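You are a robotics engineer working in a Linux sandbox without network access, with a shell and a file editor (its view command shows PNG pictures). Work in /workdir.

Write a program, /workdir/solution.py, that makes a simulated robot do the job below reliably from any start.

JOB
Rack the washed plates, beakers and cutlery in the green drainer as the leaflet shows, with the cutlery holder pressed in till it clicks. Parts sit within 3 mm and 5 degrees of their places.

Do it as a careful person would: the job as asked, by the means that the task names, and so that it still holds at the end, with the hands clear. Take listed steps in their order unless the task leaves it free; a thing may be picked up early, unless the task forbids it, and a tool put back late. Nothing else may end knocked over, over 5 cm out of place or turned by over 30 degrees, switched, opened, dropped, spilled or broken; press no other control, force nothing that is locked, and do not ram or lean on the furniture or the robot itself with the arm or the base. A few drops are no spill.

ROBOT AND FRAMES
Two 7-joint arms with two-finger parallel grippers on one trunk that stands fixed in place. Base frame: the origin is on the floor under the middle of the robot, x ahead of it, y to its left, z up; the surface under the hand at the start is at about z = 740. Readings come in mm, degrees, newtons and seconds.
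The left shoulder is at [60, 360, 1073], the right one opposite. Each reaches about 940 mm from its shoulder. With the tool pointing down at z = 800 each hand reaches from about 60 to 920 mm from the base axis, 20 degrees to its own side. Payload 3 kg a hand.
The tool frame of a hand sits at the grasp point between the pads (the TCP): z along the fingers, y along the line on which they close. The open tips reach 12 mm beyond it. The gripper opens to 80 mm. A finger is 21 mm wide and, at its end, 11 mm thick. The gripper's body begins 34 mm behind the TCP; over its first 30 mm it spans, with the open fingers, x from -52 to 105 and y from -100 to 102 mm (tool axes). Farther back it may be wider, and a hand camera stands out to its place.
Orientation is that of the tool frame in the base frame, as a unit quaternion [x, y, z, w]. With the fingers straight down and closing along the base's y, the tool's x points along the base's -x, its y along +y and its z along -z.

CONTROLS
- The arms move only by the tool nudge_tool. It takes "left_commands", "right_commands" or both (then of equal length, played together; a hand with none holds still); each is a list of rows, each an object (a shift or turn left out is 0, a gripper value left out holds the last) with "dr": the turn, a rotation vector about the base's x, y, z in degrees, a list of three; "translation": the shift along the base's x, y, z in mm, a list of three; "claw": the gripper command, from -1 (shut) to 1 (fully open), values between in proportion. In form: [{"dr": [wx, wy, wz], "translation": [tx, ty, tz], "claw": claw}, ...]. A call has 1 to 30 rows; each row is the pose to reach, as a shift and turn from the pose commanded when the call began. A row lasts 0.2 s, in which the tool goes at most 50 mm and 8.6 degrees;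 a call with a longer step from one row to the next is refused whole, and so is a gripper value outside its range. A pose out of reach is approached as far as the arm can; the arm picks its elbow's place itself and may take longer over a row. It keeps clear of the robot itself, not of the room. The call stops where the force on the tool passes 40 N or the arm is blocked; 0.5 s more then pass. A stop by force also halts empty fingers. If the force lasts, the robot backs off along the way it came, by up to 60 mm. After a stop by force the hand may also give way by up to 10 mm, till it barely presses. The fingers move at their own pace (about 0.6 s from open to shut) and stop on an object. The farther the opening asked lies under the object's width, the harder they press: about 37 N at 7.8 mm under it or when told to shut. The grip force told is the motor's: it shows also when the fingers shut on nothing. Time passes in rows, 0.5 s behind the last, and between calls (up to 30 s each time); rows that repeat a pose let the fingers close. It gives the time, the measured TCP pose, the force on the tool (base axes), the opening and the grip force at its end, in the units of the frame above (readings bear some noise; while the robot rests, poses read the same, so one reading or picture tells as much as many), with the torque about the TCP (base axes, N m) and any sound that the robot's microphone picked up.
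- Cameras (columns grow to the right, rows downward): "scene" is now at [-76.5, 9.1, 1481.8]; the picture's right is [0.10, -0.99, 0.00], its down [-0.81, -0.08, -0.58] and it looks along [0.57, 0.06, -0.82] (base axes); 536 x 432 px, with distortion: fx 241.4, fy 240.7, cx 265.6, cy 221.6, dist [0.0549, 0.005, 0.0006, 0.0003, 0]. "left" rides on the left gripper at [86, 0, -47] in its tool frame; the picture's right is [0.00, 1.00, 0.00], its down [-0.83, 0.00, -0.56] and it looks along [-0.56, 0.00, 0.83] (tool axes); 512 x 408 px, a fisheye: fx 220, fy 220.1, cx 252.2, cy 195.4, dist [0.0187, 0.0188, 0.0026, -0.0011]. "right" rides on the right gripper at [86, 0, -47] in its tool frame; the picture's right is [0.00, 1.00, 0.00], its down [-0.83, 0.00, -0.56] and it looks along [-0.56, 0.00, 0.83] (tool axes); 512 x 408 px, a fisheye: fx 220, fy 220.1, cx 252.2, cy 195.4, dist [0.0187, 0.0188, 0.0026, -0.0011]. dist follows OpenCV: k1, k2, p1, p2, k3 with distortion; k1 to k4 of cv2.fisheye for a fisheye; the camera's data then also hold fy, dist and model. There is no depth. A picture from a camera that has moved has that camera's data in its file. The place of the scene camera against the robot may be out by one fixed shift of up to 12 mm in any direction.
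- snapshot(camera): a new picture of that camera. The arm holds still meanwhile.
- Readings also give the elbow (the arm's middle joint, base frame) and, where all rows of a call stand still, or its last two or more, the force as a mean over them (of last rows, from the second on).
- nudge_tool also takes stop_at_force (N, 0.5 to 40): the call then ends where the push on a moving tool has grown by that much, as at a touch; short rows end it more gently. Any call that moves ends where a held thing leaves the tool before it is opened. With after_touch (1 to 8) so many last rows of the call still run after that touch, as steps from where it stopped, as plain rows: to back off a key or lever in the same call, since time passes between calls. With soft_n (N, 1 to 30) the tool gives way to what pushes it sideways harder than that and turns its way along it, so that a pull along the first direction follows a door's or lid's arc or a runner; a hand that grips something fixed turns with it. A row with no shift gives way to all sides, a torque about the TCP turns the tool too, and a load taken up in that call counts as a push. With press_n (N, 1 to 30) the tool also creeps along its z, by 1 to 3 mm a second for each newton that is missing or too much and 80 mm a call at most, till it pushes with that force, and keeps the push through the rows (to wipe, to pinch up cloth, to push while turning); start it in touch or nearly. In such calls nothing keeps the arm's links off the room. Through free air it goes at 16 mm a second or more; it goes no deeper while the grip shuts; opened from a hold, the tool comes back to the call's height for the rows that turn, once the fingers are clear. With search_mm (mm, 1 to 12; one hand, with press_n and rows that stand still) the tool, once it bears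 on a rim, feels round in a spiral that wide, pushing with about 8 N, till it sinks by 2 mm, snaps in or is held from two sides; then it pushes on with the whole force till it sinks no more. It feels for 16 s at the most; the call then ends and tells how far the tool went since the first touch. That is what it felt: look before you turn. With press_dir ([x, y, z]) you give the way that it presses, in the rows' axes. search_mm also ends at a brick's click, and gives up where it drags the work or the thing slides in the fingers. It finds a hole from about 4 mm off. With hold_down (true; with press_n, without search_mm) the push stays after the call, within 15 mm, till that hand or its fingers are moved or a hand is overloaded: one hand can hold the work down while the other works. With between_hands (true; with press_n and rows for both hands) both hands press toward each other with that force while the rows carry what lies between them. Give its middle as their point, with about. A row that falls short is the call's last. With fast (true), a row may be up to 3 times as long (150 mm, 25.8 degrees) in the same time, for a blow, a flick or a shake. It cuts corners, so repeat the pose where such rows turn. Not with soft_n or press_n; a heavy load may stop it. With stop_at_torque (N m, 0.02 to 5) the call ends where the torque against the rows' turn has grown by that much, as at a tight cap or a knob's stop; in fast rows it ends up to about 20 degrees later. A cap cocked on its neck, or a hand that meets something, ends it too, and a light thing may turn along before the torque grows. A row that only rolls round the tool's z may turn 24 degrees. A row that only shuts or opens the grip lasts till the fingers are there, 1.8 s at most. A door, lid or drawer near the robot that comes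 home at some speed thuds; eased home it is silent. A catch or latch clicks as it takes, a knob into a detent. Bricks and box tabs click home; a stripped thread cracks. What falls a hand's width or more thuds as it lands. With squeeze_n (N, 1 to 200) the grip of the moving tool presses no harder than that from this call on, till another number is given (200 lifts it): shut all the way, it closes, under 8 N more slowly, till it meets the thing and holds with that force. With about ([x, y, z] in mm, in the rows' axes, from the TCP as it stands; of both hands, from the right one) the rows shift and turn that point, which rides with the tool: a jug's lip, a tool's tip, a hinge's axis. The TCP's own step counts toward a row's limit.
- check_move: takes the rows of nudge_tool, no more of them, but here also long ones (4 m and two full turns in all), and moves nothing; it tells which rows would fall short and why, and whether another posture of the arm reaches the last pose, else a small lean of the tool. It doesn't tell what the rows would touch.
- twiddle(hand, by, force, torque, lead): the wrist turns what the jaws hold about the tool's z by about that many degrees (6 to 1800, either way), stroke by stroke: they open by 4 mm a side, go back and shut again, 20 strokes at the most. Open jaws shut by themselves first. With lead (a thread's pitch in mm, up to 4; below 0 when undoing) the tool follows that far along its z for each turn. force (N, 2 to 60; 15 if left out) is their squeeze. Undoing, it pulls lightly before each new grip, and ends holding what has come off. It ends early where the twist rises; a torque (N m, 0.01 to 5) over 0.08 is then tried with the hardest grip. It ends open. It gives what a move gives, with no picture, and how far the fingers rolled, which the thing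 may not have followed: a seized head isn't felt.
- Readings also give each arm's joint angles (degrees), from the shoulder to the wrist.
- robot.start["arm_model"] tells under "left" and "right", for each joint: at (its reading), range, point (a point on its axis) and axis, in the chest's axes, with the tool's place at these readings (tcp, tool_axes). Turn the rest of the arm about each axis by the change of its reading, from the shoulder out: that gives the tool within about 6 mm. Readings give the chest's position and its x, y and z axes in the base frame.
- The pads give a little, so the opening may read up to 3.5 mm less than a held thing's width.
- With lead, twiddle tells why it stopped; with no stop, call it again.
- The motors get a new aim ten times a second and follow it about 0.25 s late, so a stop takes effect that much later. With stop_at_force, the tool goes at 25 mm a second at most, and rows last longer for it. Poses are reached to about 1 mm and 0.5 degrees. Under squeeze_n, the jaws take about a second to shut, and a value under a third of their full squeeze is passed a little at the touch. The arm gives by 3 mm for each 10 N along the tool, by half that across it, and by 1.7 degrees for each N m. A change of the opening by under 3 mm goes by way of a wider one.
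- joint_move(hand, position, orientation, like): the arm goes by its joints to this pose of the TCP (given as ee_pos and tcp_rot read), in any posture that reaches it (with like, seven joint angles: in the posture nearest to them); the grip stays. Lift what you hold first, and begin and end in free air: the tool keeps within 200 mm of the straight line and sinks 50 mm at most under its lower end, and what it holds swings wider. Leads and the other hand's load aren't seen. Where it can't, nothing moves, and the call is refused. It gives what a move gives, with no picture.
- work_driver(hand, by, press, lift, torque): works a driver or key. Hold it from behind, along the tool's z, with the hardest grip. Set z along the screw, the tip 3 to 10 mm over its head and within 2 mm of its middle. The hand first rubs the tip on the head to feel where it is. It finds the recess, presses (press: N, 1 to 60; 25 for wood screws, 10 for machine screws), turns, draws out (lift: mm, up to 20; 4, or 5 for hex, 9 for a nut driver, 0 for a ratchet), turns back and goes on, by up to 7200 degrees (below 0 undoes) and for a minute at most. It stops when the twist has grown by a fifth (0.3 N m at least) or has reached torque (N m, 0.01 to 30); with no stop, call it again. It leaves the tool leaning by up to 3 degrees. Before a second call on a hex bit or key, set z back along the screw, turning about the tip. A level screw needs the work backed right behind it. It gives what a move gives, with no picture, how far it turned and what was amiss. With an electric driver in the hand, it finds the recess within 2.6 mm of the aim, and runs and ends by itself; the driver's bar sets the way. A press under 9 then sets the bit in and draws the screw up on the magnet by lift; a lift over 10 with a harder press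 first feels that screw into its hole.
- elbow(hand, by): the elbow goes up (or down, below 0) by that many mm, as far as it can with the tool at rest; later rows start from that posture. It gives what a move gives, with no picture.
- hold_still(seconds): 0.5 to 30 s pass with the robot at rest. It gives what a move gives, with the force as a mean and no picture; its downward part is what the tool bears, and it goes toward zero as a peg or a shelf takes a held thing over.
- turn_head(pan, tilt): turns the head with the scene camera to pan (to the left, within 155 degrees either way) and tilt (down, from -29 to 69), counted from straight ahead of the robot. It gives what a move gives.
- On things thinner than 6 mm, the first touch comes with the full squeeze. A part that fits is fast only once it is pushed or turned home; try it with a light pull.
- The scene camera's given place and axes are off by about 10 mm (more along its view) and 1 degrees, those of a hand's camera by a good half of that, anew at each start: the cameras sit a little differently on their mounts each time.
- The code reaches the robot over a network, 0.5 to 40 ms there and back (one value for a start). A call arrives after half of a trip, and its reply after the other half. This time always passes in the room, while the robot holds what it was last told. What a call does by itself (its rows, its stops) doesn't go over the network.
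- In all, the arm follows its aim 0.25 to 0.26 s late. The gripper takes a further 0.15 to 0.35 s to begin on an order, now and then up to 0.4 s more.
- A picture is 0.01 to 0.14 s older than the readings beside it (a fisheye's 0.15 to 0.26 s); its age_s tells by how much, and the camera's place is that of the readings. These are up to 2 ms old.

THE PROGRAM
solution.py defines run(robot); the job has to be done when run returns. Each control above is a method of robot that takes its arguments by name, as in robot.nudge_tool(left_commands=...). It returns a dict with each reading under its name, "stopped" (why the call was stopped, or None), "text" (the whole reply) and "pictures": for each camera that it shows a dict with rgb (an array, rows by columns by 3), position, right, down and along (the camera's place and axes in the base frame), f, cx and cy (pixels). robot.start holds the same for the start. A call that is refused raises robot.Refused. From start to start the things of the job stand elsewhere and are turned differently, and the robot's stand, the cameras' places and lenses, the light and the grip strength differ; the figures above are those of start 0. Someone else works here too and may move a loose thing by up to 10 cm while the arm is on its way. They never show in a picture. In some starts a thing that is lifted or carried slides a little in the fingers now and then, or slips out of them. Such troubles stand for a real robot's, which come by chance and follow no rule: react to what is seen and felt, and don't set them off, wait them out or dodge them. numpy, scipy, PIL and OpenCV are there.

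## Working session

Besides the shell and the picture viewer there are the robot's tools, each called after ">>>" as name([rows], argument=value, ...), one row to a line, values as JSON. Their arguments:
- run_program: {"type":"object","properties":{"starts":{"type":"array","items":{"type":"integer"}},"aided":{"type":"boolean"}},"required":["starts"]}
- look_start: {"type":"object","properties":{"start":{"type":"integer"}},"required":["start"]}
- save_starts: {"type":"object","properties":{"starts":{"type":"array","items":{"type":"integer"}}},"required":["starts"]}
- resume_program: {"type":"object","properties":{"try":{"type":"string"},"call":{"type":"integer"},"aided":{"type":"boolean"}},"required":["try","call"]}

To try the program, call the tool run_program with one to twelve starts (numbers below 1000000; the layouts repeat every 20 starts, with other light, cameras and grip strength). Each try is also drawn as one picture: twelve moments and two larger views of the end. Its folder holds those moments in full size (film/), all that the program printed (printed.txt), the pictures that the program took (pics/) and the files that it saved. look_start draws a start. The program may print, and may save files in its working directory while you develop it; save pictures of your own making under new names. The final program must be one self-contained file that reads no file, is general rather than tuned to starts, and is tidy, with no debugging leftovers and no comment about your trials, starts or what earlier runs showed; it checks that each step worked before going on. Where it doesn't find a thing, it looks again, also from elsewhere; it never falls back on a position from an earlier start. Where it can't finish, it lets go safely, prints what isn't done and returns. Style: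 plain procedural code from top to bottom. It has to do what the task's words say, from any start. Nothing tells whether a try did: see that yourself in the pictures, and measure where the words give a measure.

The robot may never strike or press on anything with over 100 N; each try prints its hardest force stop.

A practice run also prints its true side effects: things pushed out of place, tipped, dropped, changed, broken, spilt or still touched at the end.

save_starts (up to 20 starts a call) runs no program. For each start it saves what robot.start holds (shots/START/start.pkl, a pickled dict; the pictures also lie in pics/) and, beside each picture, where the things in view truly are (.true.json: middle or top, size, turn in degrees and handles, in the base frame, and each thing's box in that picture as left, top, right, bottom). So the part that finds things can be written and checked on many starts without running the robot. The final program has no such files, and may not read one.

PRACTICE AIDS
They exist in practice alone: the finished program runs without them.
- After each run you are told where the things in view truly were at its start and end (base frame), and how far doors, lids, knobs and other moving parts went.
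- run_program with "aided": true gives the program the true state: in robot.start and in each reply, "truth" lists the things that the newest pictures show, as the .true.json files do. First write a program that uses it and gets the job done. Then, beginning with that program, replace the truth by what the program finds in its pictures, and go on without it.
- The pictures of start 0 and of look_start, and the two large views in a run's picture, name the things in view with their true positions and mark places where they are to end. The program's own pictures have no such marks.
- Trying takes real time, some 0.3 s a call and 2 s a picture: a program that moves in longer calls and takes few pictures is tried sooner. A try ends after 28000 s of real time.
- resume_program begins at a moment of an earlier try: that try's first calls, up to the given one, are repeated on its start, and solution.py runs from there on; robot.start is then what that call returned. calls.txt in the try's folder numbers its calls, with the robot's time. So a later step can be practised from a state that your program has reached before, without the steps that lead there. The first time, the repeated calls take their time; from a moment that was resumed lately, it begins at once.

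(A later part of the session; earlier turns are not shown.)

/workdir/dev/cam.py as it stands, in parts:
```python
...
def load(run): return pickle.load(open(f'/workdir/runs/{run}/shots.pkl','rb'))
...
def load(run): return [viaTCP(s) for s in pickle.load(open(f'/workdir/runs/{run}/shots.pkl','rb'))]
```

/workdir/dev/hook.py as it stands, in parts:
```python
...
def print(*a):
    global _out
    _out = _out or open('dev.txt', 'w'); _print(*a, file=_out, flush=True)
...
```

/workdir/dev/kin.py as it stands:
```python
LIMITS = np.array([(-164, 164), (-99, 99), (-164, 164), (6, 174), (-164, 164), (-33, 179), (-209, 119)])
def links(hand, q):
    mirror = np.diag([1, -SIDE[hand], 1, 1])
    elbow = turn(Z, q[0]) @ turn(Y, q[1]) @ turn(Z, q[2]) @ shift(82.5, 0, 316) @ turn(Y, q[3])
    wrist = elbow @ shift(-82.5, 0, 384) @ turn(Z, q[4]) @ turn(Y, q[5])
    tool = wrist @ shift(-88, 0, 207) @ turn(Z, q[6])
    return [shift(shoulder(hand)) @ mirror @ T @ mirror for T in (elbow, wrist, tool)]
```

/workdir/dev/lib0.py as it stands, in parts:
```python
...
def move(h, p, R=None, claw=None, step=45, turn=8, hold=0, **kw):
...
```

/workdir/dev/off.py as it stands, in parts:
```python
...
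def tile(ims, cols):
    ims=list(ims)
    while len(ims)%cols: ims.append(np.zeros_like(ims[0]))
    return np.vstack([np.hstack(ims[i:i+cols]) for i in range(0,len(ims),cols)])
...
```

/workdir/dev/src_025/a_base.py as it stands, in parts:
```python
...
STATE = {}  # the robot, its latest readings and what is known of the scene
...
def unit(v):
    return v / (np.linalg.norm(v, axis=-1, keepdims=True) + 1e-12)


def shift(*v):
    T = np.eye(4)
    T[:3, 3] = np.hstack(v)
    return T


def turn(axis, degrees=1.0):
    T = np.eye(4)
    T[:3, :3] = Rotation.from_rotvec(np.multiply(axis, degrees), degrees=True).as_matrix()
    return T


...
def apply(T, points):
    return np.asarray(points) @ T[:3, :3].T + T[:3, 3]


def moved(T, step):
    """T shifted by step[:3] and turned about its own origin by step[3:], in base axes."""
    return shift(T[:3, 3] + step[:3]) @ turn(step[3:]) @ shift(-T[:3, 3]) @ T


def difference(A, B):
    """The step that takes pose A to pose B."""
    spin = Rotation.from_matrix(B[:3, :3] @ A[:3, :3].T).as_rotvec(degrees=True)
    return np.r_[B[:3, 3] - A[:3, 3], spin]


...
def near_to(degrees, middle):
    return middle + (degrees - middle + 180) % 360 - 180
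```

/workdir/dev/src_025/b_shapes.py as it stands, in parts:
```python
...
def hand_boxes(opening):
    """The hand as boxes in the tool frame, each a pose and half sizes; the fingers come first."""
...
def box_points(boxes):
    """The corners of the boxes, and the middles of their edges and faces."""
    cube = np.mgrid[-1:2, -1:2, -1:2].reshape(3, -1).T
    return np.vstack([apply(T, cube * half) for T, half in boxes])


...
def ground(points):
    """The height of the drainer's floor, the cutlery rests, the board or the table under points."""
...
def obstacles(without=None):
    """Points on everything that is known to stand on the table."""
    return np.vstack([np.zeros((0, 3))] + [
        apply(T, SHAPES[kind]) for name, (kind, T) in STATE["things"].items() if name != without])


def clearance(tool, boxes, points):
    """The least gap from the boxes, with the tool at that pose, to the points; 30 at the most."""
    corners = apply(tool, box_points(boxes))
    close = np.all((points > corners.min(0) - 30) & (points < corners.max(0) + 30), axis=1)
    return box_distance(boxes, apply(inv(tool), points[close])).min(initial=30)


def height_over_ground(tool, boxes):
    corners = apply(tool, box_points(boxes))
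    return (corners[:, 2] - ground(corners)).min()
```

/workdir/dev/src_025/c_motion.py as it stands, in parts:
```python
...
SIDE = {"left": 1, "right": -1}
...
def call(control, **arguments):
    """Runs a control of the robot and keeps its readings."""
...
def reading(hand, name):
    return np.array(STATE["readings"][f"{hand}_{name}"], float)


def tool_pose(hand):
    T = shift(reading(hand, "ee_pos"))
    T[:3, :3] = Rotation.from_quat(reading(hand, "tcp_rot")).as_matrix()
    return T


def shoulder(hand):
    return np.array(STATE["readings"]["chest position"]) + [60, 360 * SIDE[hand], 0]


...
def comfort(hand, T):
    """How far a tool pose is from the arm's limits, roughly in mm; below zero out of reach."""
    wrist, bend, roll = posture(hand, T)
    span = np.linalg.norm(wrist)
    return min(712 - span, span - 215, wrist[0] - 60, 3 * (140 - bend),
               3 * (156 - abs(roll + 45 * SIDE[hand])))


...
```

View /workdir/runs/025_start119/film.png

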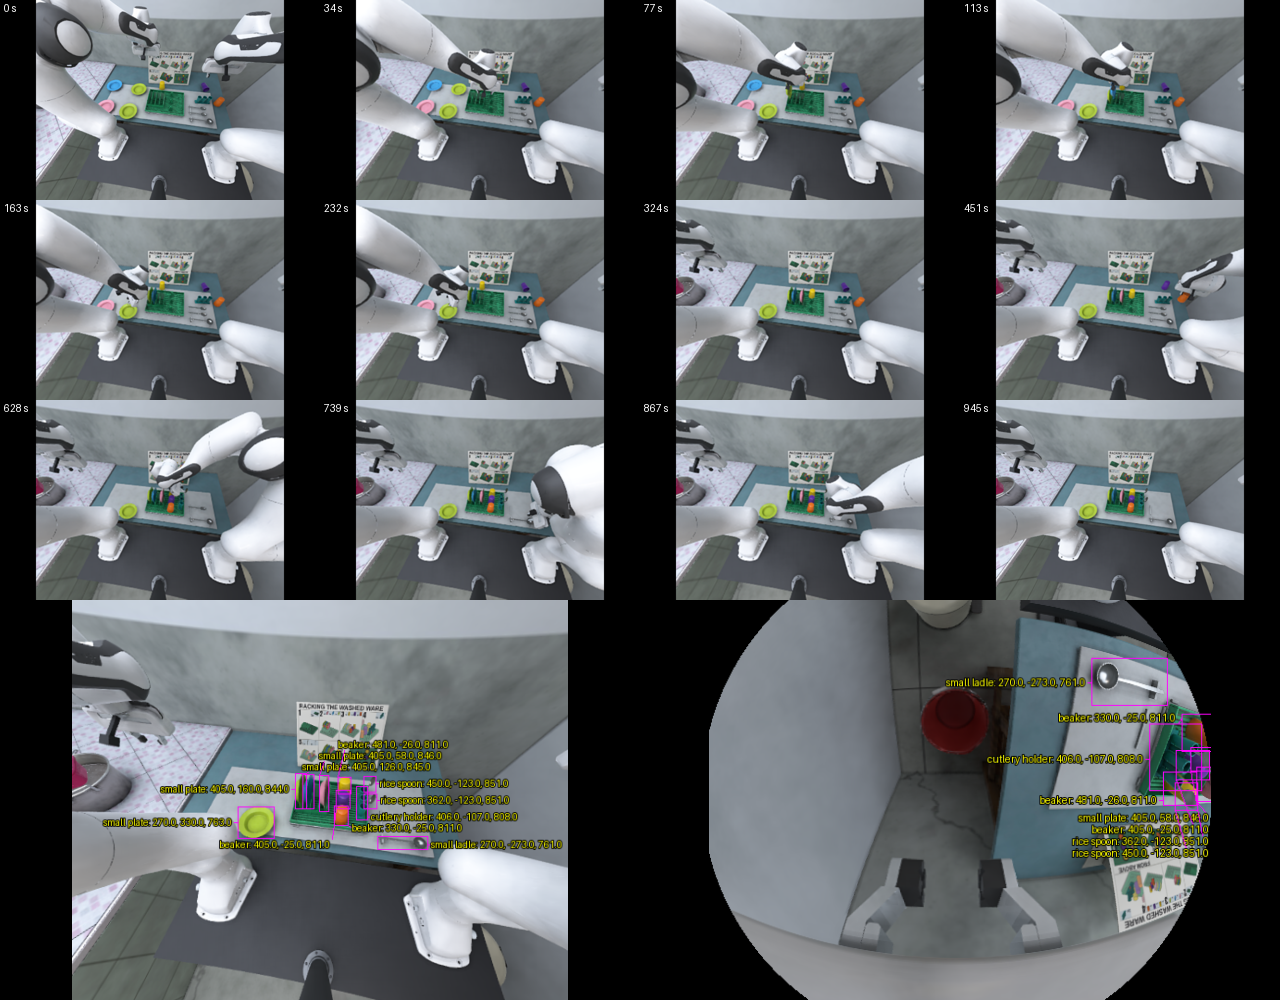

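```bash
cd /workdir && cat >> dev/kin.py <<'E'
def spun(v, degrees, i, j):
    """Vectors, given along the first axis, turned from their axis i toward their axis j."""
    c, s, v = np.cos(np.radians(degrees)), np.sin(np.radians(degrees)), list(v)
    v[i], v[j] = c * v[i] - s * v[j], s * v[i] + c * v[j]
    return v
def postures(hand, T):
    """Rows of joint angles that all put the tool at T, each with another roll of the hand."""
    mirror = np.diag([1, -SIDE[hand], 1, 1])
    seen = inv(mirror @ shift(-shoulder(hand)) @ T @ mirror)[:3]
    q7 = np.arange(-208.0, 119, 3)
    # the base's x and z axes and the shoulder, in the frame before joint 7, seen from the wrist
    v = spun(seen[:, [0, 2, 3], None], q7, 0, 1)
    x, y, z = v[0][2] - 88, v[1][2], v[2][2] + 207
    with np.errstate(invalid="ignore"):
        q4 = 26.76 + np.degrees(np.arccos((x * x + y * y + z * z - 260925) / 256551))
        ex, _, ez = spun([82.5, 0, 316], -q4, 2, 0)
        q6 = np.degrees(np.arctan2(x, -z) + np.array([[1], [-1]]) * np.arccos((ez + 384) / np.hypot(x, z)))
    q6 = near_to(q6, 73)
    q5 = near_to(-np.degrees(np.arctan2(-y * np.sign(ex - 82.5), -spun([x, y, z], q6, 2, 0)[0] * np.sign(ex - 82.5))), 0)
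    v = [c[:2, None] for c in np.broadcast_arrays(*v)]
    v = spun(spun(spun(v, q6, 2, 0), q5, 0, 1), q4, 2, 0)
    (ax, bx), (ay, by), (az, bz) = v
    q3 = near_to(np.degrees(np.arctan2(by, -bx)), 0); q3 = (q3 + 90) % 180 - 90
    v = spun(v, q3, 0, 1)
    q2 = np.degrees(np.arctan2(-v[0][1], v[2][1]))
    v = spun(v, q2, 2, 0)
    q1 = -np.degrees(np.arctan2(v[1][0], v[0][0]))
    q = np.stack(np.broadcast_arrays(q1, q2, q3, q4, q5, q6, q7), -1).reshape(-1, 7)
    return q[np.isfinite(q).all(1)]
E
cat > dev/k2.py <<'E'
exec(open('/workdir/dev/off.py').read()); exec(open('/workdir/dev/kin.py').read())
rng=np.random.default_rng(0); bad=0
for n in range(200):
    h=('left','right')[n%2]; q=rng.uniform([-90,-80,-85,30,-160,-30,-200],[90,80,85,174,160,170,110]); q[6]=-208+3*round((q[6]+208)/3)
    T=links(h,q)[2]; Q=postures(h,T); d=np.abs(Q-q).max(1).min() if len(Q) else 99
    e=max(np.abs(difference(links(h,p)[2],T)).max() for p in Q[::9]) if len(Q) else 99
    if d>0.5 or e>0.3: bad+=1; print(q,d,e)
print('bad',bad)
t=time.time()
for i in range(1000): postures(h,T)
print(time.time()-t)
t=time.time()
for i in range(1000): comfort(h,T)
print(time.time()-t)
E
python dev/k2.py | tail
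```

```text
[ 41.92   3.2   -6.31  71.29 -86.67 109.06  17.  ] 1.1789467755356213 0.01743822793889649
[ -37.3   -15.88   79.98   40.28   90.02   65.08 -160.  ] 1.2966782465742028 0.018290666005896128
[-14.47  78.03 -14.38  56.3   90.27  24.34 -25.  ] 0.745916674838071 0.017833198711400655
[  45.48   -0.7    58.44   30.55   53.11  123.48 -100.  ] 1.4917236220357992 0.01609325127105876
[  59.     -0.6   -10.89  116.66  112.01   28.25 -118.  ] 0.6139976844776953 0.016319287644080305
[-82.69  77.27 -72.22  33.67 -91.1   -2.76  47.  ] 0.96974938351741 0.017832483067394378
[  27.75   -6.11   11.24   33.92  -83.17  164.94 -175.  ] 0.6351659481389795 0.01764198207735035
bad 7
0.8253884315490723
0.2334117889404297
```

```bash
cd /workdir && cat > dev/t_jm.py <<'E'
def run(robot):
    STATE.update(robot=robot, readings=dict(robot.start), held=dict.fromkeys(SIDE))
    np.set_printoptions(precision=1, suppress=True, linewidth=170)
    import time
    def go(h, q):
        q=np.array(q,float); T = links(h, q)[2]; q0=reading(h,'joint angles'); t0=STATE['readings']['clock']; r0=time.time()
        try:
            r = call('joint_move', hand=h, position=T[:3,3].tolist(), orientation=Rotation.from_matrix(T[:3,:3]).as_quat().tolist(), like=q.tolist())
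            print(h[0], q, 'dq', round(np.abs(q-q0).max()), 'dt', round(r['clock']-t0,1), 'real', round(time.time()-r0,1), 'err', reading(h,'joint angles')-q, difference(T, tool_pose(h))[:3], r['stopped'] or '')
        except RuntimeError as e: print(h[0], q, T[:3,3], e)
    R=[-40,-26,0,144,0,62,-40]
    go('left',R); go('right',R)
    for q in ([0,0,0,120,0,60,0],[0,0,0,120,0,60,-150],[0,0,0,120,0,60,100],[5,0,0,120,0,60,100],[40,20,0,90,0,70,60],[40,20,30,90,-40,70,60],[20,20,30,90,-100,70,-60],[20,20,30,90,100,70,-60],[20,10,-40,120,120,10,-160],[20,10,-40,120,0,-20,-160],[20,-30,0,168,0,42,0],[20,-20,0,170,0,30,0],R,[70,20,0,80,0,80,70],[85,30,0,70,0,80,70],R):
        go('right',q)
    go('left',[-10,-40,60,150,30,60,-20]); go('left',[-10,-40,-60,150,-30,60,-20]); go('left',R)
E
cat src/a_base.py src/b_shapes.py src/c_motion.py dev/kin.py dev/t_jm.py > solution.py
```

```text
(no output)
```

>>> run_program(starts=[0])

```text
start 0: the program ran to its end; ended at 66 s after 21 calls; force stops 0; side effects: none; picture: runs/029_start0/film.png
truly, at the start (base frame, mm): small plate middle [315.0, 295.0, 763.0], turned -90.0 degrees; small plate middle [561.0, 502.0, 763.0], turned 109.0 degrees; small plate middle [495.0, 295.0, 763.0], turned -90.0 degrees; small plate middle [322.0, 549.0, 763.0], turned -2.0 degrees; beaker middle [358.0, -415.0, 787.0], turned 136.0 degrees; beaker middle [615.0, -359.0, 781.0], turned 126.0 degrees; beaker middle [581.0, -156.0, 791.0], turned 21.0 degrees; rice spoon middle [390.0, -255.0, 755.0], turned 27.0 degrees; rice spoon middle [333.0, -255.0, 755.0], turned 27.0 degrees; small ladle middle [270.0, -273.0, 761.0], turned 101.0 degrees; cutlery holder middle [465.0, -240.0, 788.0], turned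 -179.0 degrees; drainer leaflet middle [761.0, 165.0, 873.0], turned -86.0 degrees; dish drainer middle [405.0, 25.0, 794.0], turned -90.0 degrees; long draining board middle [405.0, 90.0, 754.0], turned -90.0 degrees
truly, at the end (base frame, mm): small plate middle [315.0, 295.0, 763.0], turned -90.0 degrees; small plate middle [561.0, 502.0, 763.0], turned 109.0 degrees; small plate middle [495.0, 295.0, 763.0], turned -90.0 degrees; small plate middle [322.0, 549.0, 763.0], turned -2.0 degrees; beaker middle [358.0, -415.0, 787.0], turned 136.0 degrees; beaker middle [615.0, -359.0, 781.0], turned 126.0 degrees; beaker middle [581.0, -156.0, 791.0], turned 21.0 degrees; rice spoon middle [390.0, -255.0, 755.0], turned 27.0 degrees; rice spoon middle [333.0, -255.0, 755.0], turned 27.0 degrees; small ladle middle [270.0, -273.0, 761.0], turned 101.0 degrees; cutlery holder middle [465.0, -240.0, 788.0], turned -179.0 degrees
 dt 2.2 real 1.7 err [ 1.  -0.1 -0.9  0.  -0.4  0.1  0.2] [-0.6 -0.2 -0.4] 
r [-40. -26.   0. 144.   0.  62. -40.] dq 47 dt 2.1 real 1.5 err [ 0.7  0.  -0.7  0.  -0.3  0.   0.2] [-0.4 -0.3  0. ] 
r [  0.   0.   0. 120.   0.  60.   0.] dq 40 dt 2.6 real 1.7 err [-10.7  -0.2  10.6   0.2   0.1   0.   -0.2] [-1.2 -1.2 -0. ] 
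r [   0.    0.    0.  120.    0.   60. -150.] dq 150 dt 5.0 real 4.1 err [-9.3  0.   9.4 -0.1 -0.3  0.1  0.4] [-0.  0. -0.] 
r [  0.   0.   0. 120.   0.  60. 100.] dq 250 dt 6.5 real 4.5 err [-7.8 -0.1  7.8  0.1  0.2 -0.1 -0.3] [-0.2 -0.3 -0.3] 
r [  5.   0.   0. 120.   0.  60. 100.] dq 13 dt 1.2 real 1.5 err [-10.2   0.   10.2   0.    0.1   0.   -0.2] [-0.   0.2 -0.3] 
r [40. 20.  0. 90.  0. 70. 60.] dq 45 dt 2.7 real 1.9 err [-2.8  0.   3.3 -0.1 -1.2  0.3  0.7] [ 0.1 -1.1  0.7] 
r [ 40.  20.  30.  90. -40.  70.  60.] dq 39 dt 1.8 real 1.4 err [ 0.7 -0.3 -1.   0.1  0.4 -0.3 -0.2] [ 0.6 -0.4  0.5] 
r [  20.   20.   30.   90. -100.   70.  -60.] dq 120 dt 4.3 real 3.5 err [ 1.3 -0.1 -1.4 -0.2  0.3  0.   0.1] [-0.2  0.5  0.1] 
r [ 20.  20.  30.  90. 100.  70. -60.] dq 200 dt 5.5 real 3.8 err [0.  0.  0.1 0.  0.  0.  0. ] [-0.3  0.2 -0.2] 
r [  20.   10.  -40.  120.  120.   10. -160.] dq 100 dt 3.5 real 3.3 err [-1.4 -0.3  1.4 -0.1  1.  -0.3 -1.1] [-0.6 -0.4 -0.1] 
r [  20.   10.  -40.  120.    0.  -20. -160.] dq 121 dt 3.6 real 2.6 err [ 3.1  0.4 -4.1  0.  -3.4  0.1  3.8] [ 0.  -0.1 -0.1] 
r [ 20. -30.   0. 168.   0.  42.   0.] dq 156 dt 4.5 real 4.1 err [-1.1 -0.2  1.2  0.2  0.9 -0.2 -0.9] [-0.3 -0.3 -0.2] 
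r [ 20. -20.   0. 170.   0.  30.   0.] dq 12 dt 1.0 real 0.8 err [-1.1  0.   1.4  0.   1.  -0.2 -0.9] [ 0.3  0.3 -0.6] 
r [-40. -26.   0. 144.   0.  62. -40.] dq 59 dt 2.4 real 2.6 err [ 0.9  0.1 -0.9 -0.1 -0.3  0.2  0. ] [-0.3 -0.2 -0.3] 
r [70. 20.  0. 80.  0. 80. 70.] dq 110 dt 4.2 real 3.0 err [-2.   0.1  2.5 -0.2 -0.8  0.2  0.6] [-0.   0.3  0.4] 
r [85. 30.  0. 70.  0. 80. 70.] [ 121.8  347.1 1113.3] joint_move was refused: it found no way there; nothing moved
r [-40. -26.   0. 144.   0.  62. -40.] dq 111 dt 3.9 real 2.7 err [ 1.2  0.1 -1.2 -0.2 -0.6  0.2  0.3] [-0.2 -0.2  0.1] 
l [-10. -40.  60. 150.  30.  60. -20.] dq 61 dt 2.4 real 1.7 err [-0.8 -0.8  0.7 -0.3  0.8  0.8 -0.7] [-0.2 -0.2  0.3] 
l [-10. -40. -60. 150. -30.  60. -20.] dq 121 dt 4.1 real 3.8 err [-1.2  1.3  1.   0.   1.7 -0.6 -1.6] [-0.3  0.  -0. ] 
l [-40. -26.   0. 144.   0.  62. -40.] dq 59 dt 2.4 real 1.8 err [ 0.8  0.  -0.9  0.  -0.3  0.   0. ] [-0.1  0.2 -0.2]
```

```bash
cd /workdir && cat > src/c_motion.py <<'E'

# ---------------------------------------------------------------- the arms

SIDE = {"left": 1, "right": -1}
OTHER = {"left": "right", "right": "left"}
JOINT_LIMITS = np.array([(-164, -99, -164, 6, -164, -33, -209), (164, 99, 164, 174, 164, 179, 119)])
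USEFUL_LIMITS = np.array([(-150, -65, -150, 0, -158, -28, -203), (150, 90, 150, 220, 158, 150, 113)])
REST = np.array([-40, -26, 0, 144, 0, 62, -40])
WRIST_BOX = [(np.eye(4), (52, 75, 52))]


def call(control, **arguments):
    """Runs a control of the robot and keeps its readings."""
    robot = STATE["robot"]
    try:
        reply = getattr(robot, control)(**arguments)
    except robot.Refused as refusal:
        raise RuntimeError(f"{control} was refused: {refusal}")
    STATE["readings"].update(reply)
    return reply


def reading(hand, name):
    return np.array(STATE["readings"][f"{hand}_{name}"], float)


def tool_pose(hand):
    T = shift(reading(hand, "ee_pos"))
    T[:3, :3] = Rotation.from_quat(reading(hand, "tcp_rot")).as_matrix()
    return T


def shoulder(hand):
    return np.array([60, 360 * SIDE[hand], STATE["readings"]["chest position"][2]])


def mirrored(hand, T):
    """The left arm is the right one's mirror image."""
    mirror = np.diag([1, -SIDE[hand], 1, 1])
    return mirror @ T @ mirror


def links(hand, q):
    """The poses of the wrist and the tool at these joint angles."""
    elbow = turn(Z, q[0]) @ turn(Y, q[1]) @ turn(Z, q[2]) @ shift(82.5, 0, 316) @ turn(Y, q[3])
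    wrist = elbow @ shift(-82.5, 0, 384) @ turn(Z, q[4])
    tool = wrist @ turn(Y, q[5]) @ shift(-88, 0, 207) @ turn(Z, q[6])
    return [shift(shoulder(hand)) @ mirrored(hand, T) for T in (wrist, tool)]


def spun(v, radians, i, j):
    """The vectors, given as a list of their components, turned from axis i toward axis j."""
    c, s, v = np.cos(radians), np.sin(radians), list(v)
    v[i], v[j] = c * v[i] - s * v[j], s * v[i] + c * v[j]
    return v


def postures(hand, T):
    """Rows of joint angles that all put the tool at T, and for each the wrist's span.

    For each roll of the hand, the base is followed from the tool back to the shoulder.
    """
    base = inv(mirrored(hand, shift(-shoulder(hand)) @ T))
    q7 = np.radians(np.tile(np.arange(-204, 114, 3), 2))
    x, y, z = spun(base[:3, 3] + 207 * Z, q7, 0, 1)
    x = x - 88
    span = np.sqrt(x ** 2 + y ** 2 + z ** 2)
    with np.errstate(invalid="ignore"):
        q4 = 0.46700 + np.arccos((span ** 2 - 260924.5) / 256545)
        across, _, along = spun([82.5, 0, 316], -q4, 2, 0)
        bend = np.arccos((along + 384) / np.hypot(x, z)) * np.repeat([1, -1], len(q7) // 2)
    q6 = np.arctan2(x, -z) + bend
    side = np.sign(82.5 - across)
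    q5 = -np.arctan2(side * y, side * spun([x, y, z], q6, 2, 0)[0])
    axes = base[:3, [0, 2], None]
    for q, i, j in ((q7, 0, 1), (q6, 2, 0), (q5, 0, 1), (q4, 2, 0)):
        axes = spun(axes, q, i, j)
    q3 = np.arctan(-axes[1][1] / (axes[0][1] + 1e-12))
    axes = spun(axes, q3, 0, 1)
    q2 = np.arctan2(-axes[0][1], axes[2][1])
    q1 = -np.arctan2(axes[1][0], spun(axes, q2, 2, 0)[0][0])
    exists = np.isfinite(q1)
    return np.degrees([q1, q2, q3, q4, q5, q6, q7]).T[exists], span[exists]


def best_posture(hand, T):
    """The best joint angles for a tool pose, elbow up, and their comfort.

    Comfort is the room to the arm's limits, roughly in mm; below zero it is out of reach.
    """
    q, span = postures(hand, T)
    if not len(q):
        return REST, -100
    swing = np.degrees(np.arcsin(np.sin(np.radians(q[:, 1:3])).prod(1)))
    room = np.min([3 * np.minimum(q - USEFUL_LIMITS[0], USEFUL_LIMITS[1] - q).min(1),
                   3 * (50 - np.abs(swing)), 712 - span, span - 216], axis=0)
    cost = (300 / (np.maximum(room, 0) + 10) + 100 * (room <= 0)
            + (swing / 10) ** 2 + (q[:, 4] / 25) ** 2 + (q[:, 2] / 50) ** 2)
    return q[cost.argmin()], room[cost.argmin()]


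def comfort(hand, T):
    return best_posture(hand, T)[1]


def posture_near(hand, q, T):
    """The joint angles close to q that bring the tool as near to T as their limits allow."""
    def errors(p):
        return np.r_[difference(links(hand, p)[1], T) * [1, 1, 1, 3, 3, 3], (p - q) / 10]

    low, high = JOINT_LIMITS + [[2], [-2]]
    return least_squares(errors, np.clip(q, low + 1, high - 1), bounds=(low, high), max_nfev=25).x


def keep_out(hand, T):
    """The pose, pushed outward if it would fold the arm too tightly."""
    flange = apply(T, -207 * Z) - shoulder(hand)
    lack = 88 + np.sqrt(max(230 ** 2 - flange[2] ** 2, 150 ** 2)) - np.hypot(*flange[:2])
    return shift(max(lack, 0) * unit(flange * [1, 1, 0])) @ T


def is_free(hand, tool, opening, points, margin):
    """Whether the hand can take that pose, clear of the points and the ground."""
    boxes = hand_boxes(opening)
    if (height_over_ground(tool, boxes[:6]) < 0.5
            or height_over_ground(tool, boxes[6:]) < min(margin, 5)):
        return False
    q, room = best_posture(hand, tool)
    if room <= 0 or clearance(tool, boxes, points) < margin:
        return False
    wrist = links(hand, q)[0]
    return min(clearance(wrist, WRIST_BOX, points), height_over_ground(wrist, WRIST_BOX)) > 10


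# ---------------------------------------------------------------- short moves

def send(hand, rows, **options):
    """One call of nudge_tool. Gives the reason why it ended early, if it did."""
    reply = call("nudge_tool", **{hand + "_commands": rows}, **options)
    return reply["stopped"] or "out of reach" * ("out of reach" in reply["text"])


def rows_to(hand, poses):
    """The poses as rows of nudge_tool."""
    steps = [difference(tool_pose(hand), T).tolist() for T in poses]
    return [{"translation": step[:3], "dr": step[3:]} for step in steps]


def paced(way, step):
    """Poses along the way, about a step apart and closer at both ends."""
    legs = np.array([difference(a, b) for a, b in zip(way, way[1:])])
    rows_for = np.maximum(np.linalg.norm(legs[:, :3], axis=1) / step,
                          np.linalg.norm(legs[:, 3:], axis=1) / min(7, step / 3)) + 1e-6
    marks = np.r_[0, np.cumsum(rows_for)]
    count = int(np.ceil(marks[-1])) + (marks[-1] > 1)
    pace = np.minimum(np.minimum(np.arange(count) + 1, count - np.arange(count)), 2)
    progress = np.interp(np.cumsum(pace) / pace.sum() * marks[-1], marks, np.arange(len(way)))
    leg = np.minimum(progress.astype(int), len(legs) - 1)
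    return [moved(way[i], legs[i] * (p - i)) for i, p in zip(leg, progress)]


def set_opening(hand, opening, **options):
    """Moves the fingers alone, and gives the opening that they reach."""
    for _ in range(3):
        if not send(hand, [{"claw": min(opening / 40 - 1, 1.0)}], **options):
            break
    return float(reading(hand, "grip_width"))


def check_grip(hand):
    if reading(hand, "grip_width") < 1.6:
        STATE["held"][hand] = None
        raise RuntimeError("it slipped out of the fingers")


def check_stop(hand, why):
    """Raises the reason why a move ended early, unless the move can go on."""
    if "left the tool" in why:
        set_opening(hand, 0)
        check_grip(hand)
    elif why and why != "out of reach":
        raise RuntimeError(why)


def follow(hand, way, step=30, rest=1, **options):
    """Moves through the poses, easing in and out. Tells whether a touch ended the move."""
    goal = way[-1]
    for _ in range(5):
        way = paced([tool_pose(hand)] + way, step) + [goal] * rest
        why = send(hand, rows_to(hand, way[:30]), **options)
        if "as much as was asked" in why:
            return True
        check_stop(hand, why)
        gaps = [np.linalg.norm(difference(tool_pose(hand), T)) for T in way[:30]]
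        way = way[np.argmin(gaps) + 1 if why else 30:]
        if len(way) <= rest:
            break
    if np.linalg.norm(difference(tool_pose(hand), goal)) > 10:
        raise RuntimeError(f"the {hand} hand fell short of its pose")
    return False


def settle(hand, goal):
    """Takes out what a move has left over."""
    for _ in range(4):
        error = difference(tool_pose(hand), goal)
        if np.linalg.norm(error[:3]) < 0.8 and np.linalg.norm(error[3:]) < 0.4:
            return
        follow(hand, [goal])


# ---------------------------------------------------------------- long moves

def cells(points):
    return tuple(np.clip(points[:, :2] / 10 + [50, 120], 0, [199, 239]).astype(int).T)


def skyline():
    """A map of how high things stand, or may stand, round each place."""
    heights, points = np.full((200, 240), STATE["drainer"][2, 3] + 85, np.float32), obstacles()
    np.maximum.at(heights, cells(points), points[:, 2])
    return cv2.dilate(heights, cv2.getStructuringElement(cv2.MORPH_ELLIPSE, (7, 7)))


def headroom(hand, q, heights):
    """The gap from the wrist, the hand and its load down to the skyline."""
    wrist, tool = links(hand, q)
    points = [apply(wrist, box_points(WRIST_BOX)), apply(tool, box_points(hand_boxes(80)))]
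    if load := STATE["held"][hand]:
        points.append(apply(tool @ load["pose"], SHAPES[PARTS[load["name"]][0]]))
    points = np.vstack(points)
    return (points[:, 2] - heights[cells(points)]).min()


def route(hand, start, goal):
    """Postures that lead straight up, across over the skyline, and straight down to the goal."""
    heights, ends, rises = skyline(), [start, goal], [0, 0]
    tops = list(ends)

    def over(end, rise):
        return posture_near(hand, ends[end], shift(0, 0, rise) @ links(hand, ends[end])[1])

    for _ in range(12):
        gaps = [headroom(hand, q, heights) for q in np.linspace(*tops, 24)]
        if min(gaps) > 15:
            break
        end = int(np.argmin(gaps) >= 12)
        rises[end] += np.clip(30 - min(gaps), 25, 150)
        tops[end] = over(end, rises[end])
    else:
        raise RuntimeError(f"the {hand} hand finds no free route")
    up, down = ([over(end, rise) for rise in np.linspace(0, top, int(top / 140) + 2)[1:] if rise]
                for end, top in enumerate(rises))
    count = int(np.abs(tops[1] - tops[0])[:6].max() / 65) + 2
    return up + list(np.linspace(*tops, count)[1:-1]) + down[::-1] + [goal]


def change_posture(hand, goal):
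    """Takes the arm by its joints to these joint angles."""
    for q in route(hand, reading(hand, "joint angles"), goal):
        T = links(hand, q)[1]
        for _ in range(3):
            why = call("joint_move", hand=hand, position=T[:3, 3].tolist(), like=q.tolist(),
                       orientation=Rotation.from_matrix(T[:3, :3]).as_quat().tolist())["stopped"]
            if not why:
                break
            check_stop(hand, why)


def park(hand):
    """Takes the hand up to its own side, out of the other arm's way."""
    if np.abs(reading(hand, "joint angles") - REST).max() > 12:
        change_posture(hand, REST)


def travel(hand, way):
    """Brings the hand to the way's first pose, in a posture in which it can follow the rest."""
    park(OTHER[hand])
    hardest = np.argmin([comfort(hand, T) for T in way])
    q = best_posture(hand, way[hardest])[0]
    for T in way[hardest::-1]:
        q = posture_near(hand, q, T)
    change_posture(hand, q)
    follow(hand, way[:1])
    if way[1:]:
        verdict = call("check_move", **{hand + "_commands": rows_to(hand, way[1:])})["text"]
        if "every row is in reach" not in verdict:
            raise RuntimeError(f"the {hand} arm cannot go on from there")
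E
cat src/e_drainer.py; cat dev/plantest.py; cat dev/ed.py; grep -n "travel\|to_key\|from_key\|posture\|tangled\|opening=" src/[d-k]*.py
```

```text
# ---------------------------------------------------------------- drainer and leaflet

def spot_drainer(view, middle):
    """The drainer's rough pose from the green patch of its size, or None."""
    height = STATE["drainer"][2, 3]
    green, points = top_view(view, colour_mask(view, "green"), np.r_[middle, height + 36], 1000, 4)
    green = cv2.morphologyEx(np.uint8(green > 0.5), cv2.MORPH_CLOSE, np.ones((4, 4), np.uint8))
    green = cv2.morphologyEx(green, cv2.MORPH_OPEN, np.ones((9, 9), np.uint8))
    for contour in cv2.findContours(green, cv2.RETR_EXTERNAL, cv2.CHAIN_APPROX_NONE)[0]:
        outline = points[contour[:, 0, 1], contour[:, 0, 0], :2].astype(np.float32)
        centre, sides, yaw = cv2.minAreaRect(outline)
        if abs(min(sides) - 245) < 45 and abs(max(sides) - 335) < 45:
            yaw = (yaw + 90 * (sides[0] > sides[1]) + 90) % 180 - 90
            return shift(centre, height) @ turn(Z, yaw)
    return None


def drainer_edges(view, reach):
    """Pairs points on the drainer's rim and ridges with the pixels that show them.

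    Gives points in the drainer's frame, pixels, normals in the picture and which are on the rim.
    With a wide reach only the outline of the filled green patch is used.
    """
    D, rgb = STATE["drainer"], view["rgb"].astype(float)
    eye = apply(inv(D), camera_pose(view)[:3, 3])
    corners = np.array([(1, -1, 1), (1, 1, 1), (-1, 1, 1), (-1, -1, 1)]) * [118.3, 163.3, 36.3]
    sides = list(zip(corners, np.roll(corners, -1, axis=0)))
    rim = np.vstack([np.linspace(a, b, 26)[1:-1] for a, b in sides])
    along = np.repeat([unit(b - a) for a, b in sides], 24, axis=0)
    facing = (unit(rim - eye) * np.cross(along, Z)).sum(1) > 0.15
    rim, along = rim[facing], along[facing]
    rim = rim + 0.9 * unit(np.cross(rim - eye, along))
    if reach > 5:
        green = cv2.morphologyEx(np.uint8(colour_mask(view, "green")), cv2.MORPH_CLOSE,
                                 np.ones((7, 7), np.uint8))
        patches = cv2.findContours(green, cv2.RETR_EXTERNAL, cv2.CHAIN_APPROX_NONE)[0]
        filled = cv2.drawContours(0 * green, sorted(patches, key=cv2.contourArea)[-1:], -1, 100, -1)
        searches = [(rim, along, filled, step_down, 5)]
    else:
        ridges = [(y, 87.3) for y in DIVIDERS] + [(SOCKET_ROW + y, 29) for y in (-19.6, 18.8)]
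        tops = np.vstack([line([-50, y, z], [50, y, z], 10) for y, z in ridges])
        tops = tops[np.abs(unit(tops - eye)[:, 1]) < 0.6]
        searches = [(rim, along, rgb[..., 1] - rgb[..., 0], step_down, 5),
                    (tops, X + 0 * tops, rgb[..., 1], ridge, 2)]
    found = []
    for points, tangents, image, strength, least in searches:
        pixels, normals = project_edges(view, apply(D, points), tangents @ D[:3, :3].T)
        pixels, scores = find_edges(view, image, pixels, normals, reach, strength)
        keep = scores > least
        found.append((points[keep], pixels[keep], normals[keep],
                      np.full(keep.sum(), strength is step_down)))
    return [np.concatenate(column) for column in zip(*found)]


def calibrate(views):
    """Fits the drainer's pose and the hand cameras' mounts to the drainer's edges.

    Tells whether most of the edges in every view then lie where they should.
    """
    start, x = STATE["drainer"], np.zeros(18)
    spread = np.r_[30, 30, 0.5, 10, np.tile([10, 10, 10, 1, 1, 1, 0.3], 2)]

    def adopt(x):
        own = dict(zip(SIDE, x[4:].reshape(2, 7)))
        STATE["mounts"] = {hand: moved(CAMERA_MOUNT, v[:6]) for hand, v in own.items()}
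        STATE["drainer"] = moved(start, np.r_[x[:3], 0, 0, x[3]])
        return [((project(view, apply(STATE["drainer"], points)) - pixels) * normals).sum(1)
                + on_rim * own[view["camera"]][6]
                for view, (points, pixels, normals, on_rim) in zip(views, pairs)]

    for reach, scale in ((40, 4), (20, 2), (8, 1), (3, 0.5), (3, 0.4), (3, 0.4)):
        pairs = [drainer_edges(view, reach) for view in views]
        x = least_squares(lambda x: np.concatenate(adopt(x) + [scale * x / spread]), x,
                          loss="cauchy", f_scale=scale, x_scale=spread, max_nfev=15).x
        errors = adopt(x)
    return all((np.abs(e) < 0.7).sum() > max(30, 0.6 * len(e)) for e in errors)


def spot_leaflet(views):
    """The leaflet's pose, from where its white foot meets the bluish table, and a score to 1."""
    D, table = STATE["drainer"], 0
    for view in views:
        red, _, blue = (view["rgb"] * STATE["gains"].get(view["camera"], 1)).transpose(2, 0, 1)
        tint = np.clip((blue - red) / (blue + red + 20) / 0.07, 0, 1)
        seen, grid = top_view(view, tint, apply(D, [250, 50, -BOARD_THICKNESS]), 900, 2.5)
        table = np.maximum(table, seen)
    table *= np.abs(apply(inv(D), grid)[..., 0] - 270) < 110
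    strips = [(-2, -208, 208, 1), (9, -208, 208, -1), (9, -240, -214, 0.3), (9, 214, 240, 0.3)]
    points = [line([x, a, 0], [x, b, 0], 2.5) for x, a, b, _ in strips]
    weights = np.concatenate([np.full(len(p), s[3] / len(p)) for p, s in zip(points, strips)])
    scores = match_maps(table, grid, np.vstack(points), weights, range(-15, 16))
    yaw, row, column = np.unravel_index(scores.argmax(), scores.shape)
    return shift(grid[row, column]) @ turn(Z, yaw - 15), scores.max() / 1.6


def find_drainer():
    """Finds the drainer, and calibrates both hand cameras on it."""
    for hand in SIDE:
        park(hand)
    scene = snap("scene")
    rough = spot_drainer(scene, [500, 0])
    places = [[480, y, 780] for y in (0, -200, 200)]
    if rough is not None:
        places.insert(0, rough[:3, 3] + 30 * Z)
    for place in places:
        first = look("right", np.array(place), 0, 85, 290)
        D = spot_drainer(first, place[:2])
        if D is None:
            continue
        STATE["drainer"], views = D, [first]
        STATE["things"]["drainer"] = ("drainer", D)
        for hand in ("right", "left"):
            for heading, dip in ((60, 80), (0, 62), (-100, 62)):
                views.append(look(hand, D[:3, 3] + 25 * Z, heading * SIDE[hand], dip, 270))
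        if calibrate(views):
            STATE["things"]["drainer"] = ("drainer", STATE["drainer"])
            for view in (scene, views[0], views[4]):
                balance_white(view)
            return scene, views
        STATE["mounts"] = {hand: CAMERA_MOUNT for hand in SIDE}
    raise RuntimeError("the drainer was not found")


def find_leaflet(views):
    """Notes the leaflet as a thing to keep clear of."""
    T, score = spot_leaflet(views)
    for y in (0, 200):
        if score < 0.5:
            views = views + [look("left", apply(STATE["drainer"], [230, y, 0]), 0, 55, 380)]
            T, score = spot_leaflet(views)
    STATE["things"]["leaflet"] = ("leaflet", T)
exec(open('/workdir/dev/off.py').read())
def can_follow(hand,poses):
    assert len(poses)<=30,len(poses)
    return True
rng=np.random.default_rng(int(sys.argv[2]) if len(sys.argv)>2 else 0)
for s in eval(sys.argv[1]):
    g=world(s); left={k:g(n) for k,n in TN.items()}
    for name,(kind,_,_) in PARTS.items():
        t=left[kind].pop(0)
        if kind in CUTLERY: T=lying_pose(kind,np.add(t['centre'],[0,-(CUTLERY[kind][0]-CUTLERY[kind][1])/2,0]),-90,len(sys.argv)>3)
        elif kind=='holder': T=shift(t['centre'])@turn(Z,t['yaw']+90 if t['tilt']<45 else rng.uniform(0,360))@turn(X,t['tilt'])
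        else: T=shift(t['centre'])@turn(Z,rng.uniform(0,360) if t['tilt']!=53 else 90)@turn(X,t['tilt'])
        if kind=='holder' and t['tilt']>45: T=shift(0,0,sinkage(kind,T)[0])@T
        remember(name,T)
    out=[]
    for name,(kind,_,place) in PARTS.items():
        for k in range(4):
            t0=time.time()
            try: hand,way=choose_grasp(name)
            except RuntimeError as e: out.append(f'{name}:FAIL({time.time()-t0:.0f}s)'); break
            T=STATE['things'].pop(name)[1]; STATE['held'][hand]=dict(way,name=name); P,racks=destination(hand); STATE['held'][hand]=None
            out.append(f"{kind[0]}{hand[0].upper()}{way['cost']:.0f}/{comfort(hand,T@way['tool']):.0f}/{comfort(hand,P@inv(way['pose'])):.0f}"+('' if racks else '>')+(f'({time.time()-t0:.0f}s)' if time.time()-t0>1.5 else '')+(f"d{P[2,3]-776:.0f}" if racks and kind in CUTLERY else ''))
            remember(name,P)
            if racks: break
        remember(name,STATE['drainer']@place)
    print(s,' '.join(out),flush=True)
def sub(p,a,b):
    p='/workdir/'+p; s=open(p).read(); assert s.count(a)==1,(p,a,s.count(a)); open(p,'w').write(s.replace(a,b))
def fn(p,name,new):
    """replace top-level function"""
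    import re
    p='/workdir/'+p; s=open(p).read(); a=s.index(f'\ndef {name}(')+1
    m=re.search(r'\n\n\n(?=\S)|\n*\Z',s[a:]); b=a+m.start()
    if not new.strip(): s=s[:a]+s[a+m.end():]
    else: s=s[:a]+new.strip('\n')+s[b:]
    open(p,'w').write(s)
src/d_camera.py:14:        view.update(tool=tool_pose(camera), opening=float(reading(camera, "grip_width")))
src/d_camera.py:138:            travel(hand, T)
src/i_plan.py:183:    yaws = {hand: to_key(hand, tool_pose(hand))[5] for hand in SIDE}
src/i_plan.py:191:                                + abs(to_key(hand, tool)[5] - yaws[hand]) / 15
src/j_skills.py:10:        travel(hand, hover_pose(hand, T @ way["tool"]), way["opening"])
src/j_skills.py:122:        travel(hand, above)
src/j_skills.py:160:    travel(hand, way[0])
src/k_job.py:79:        if hand in STATE["tangled"]:
src/k_job.py:104:    for hand in sorted(STATE["tangled"]):
src/k_job.py:172:                 gains={}, racked=set(), tangled=set(), held=dict.fromkeys(SIDE),
```

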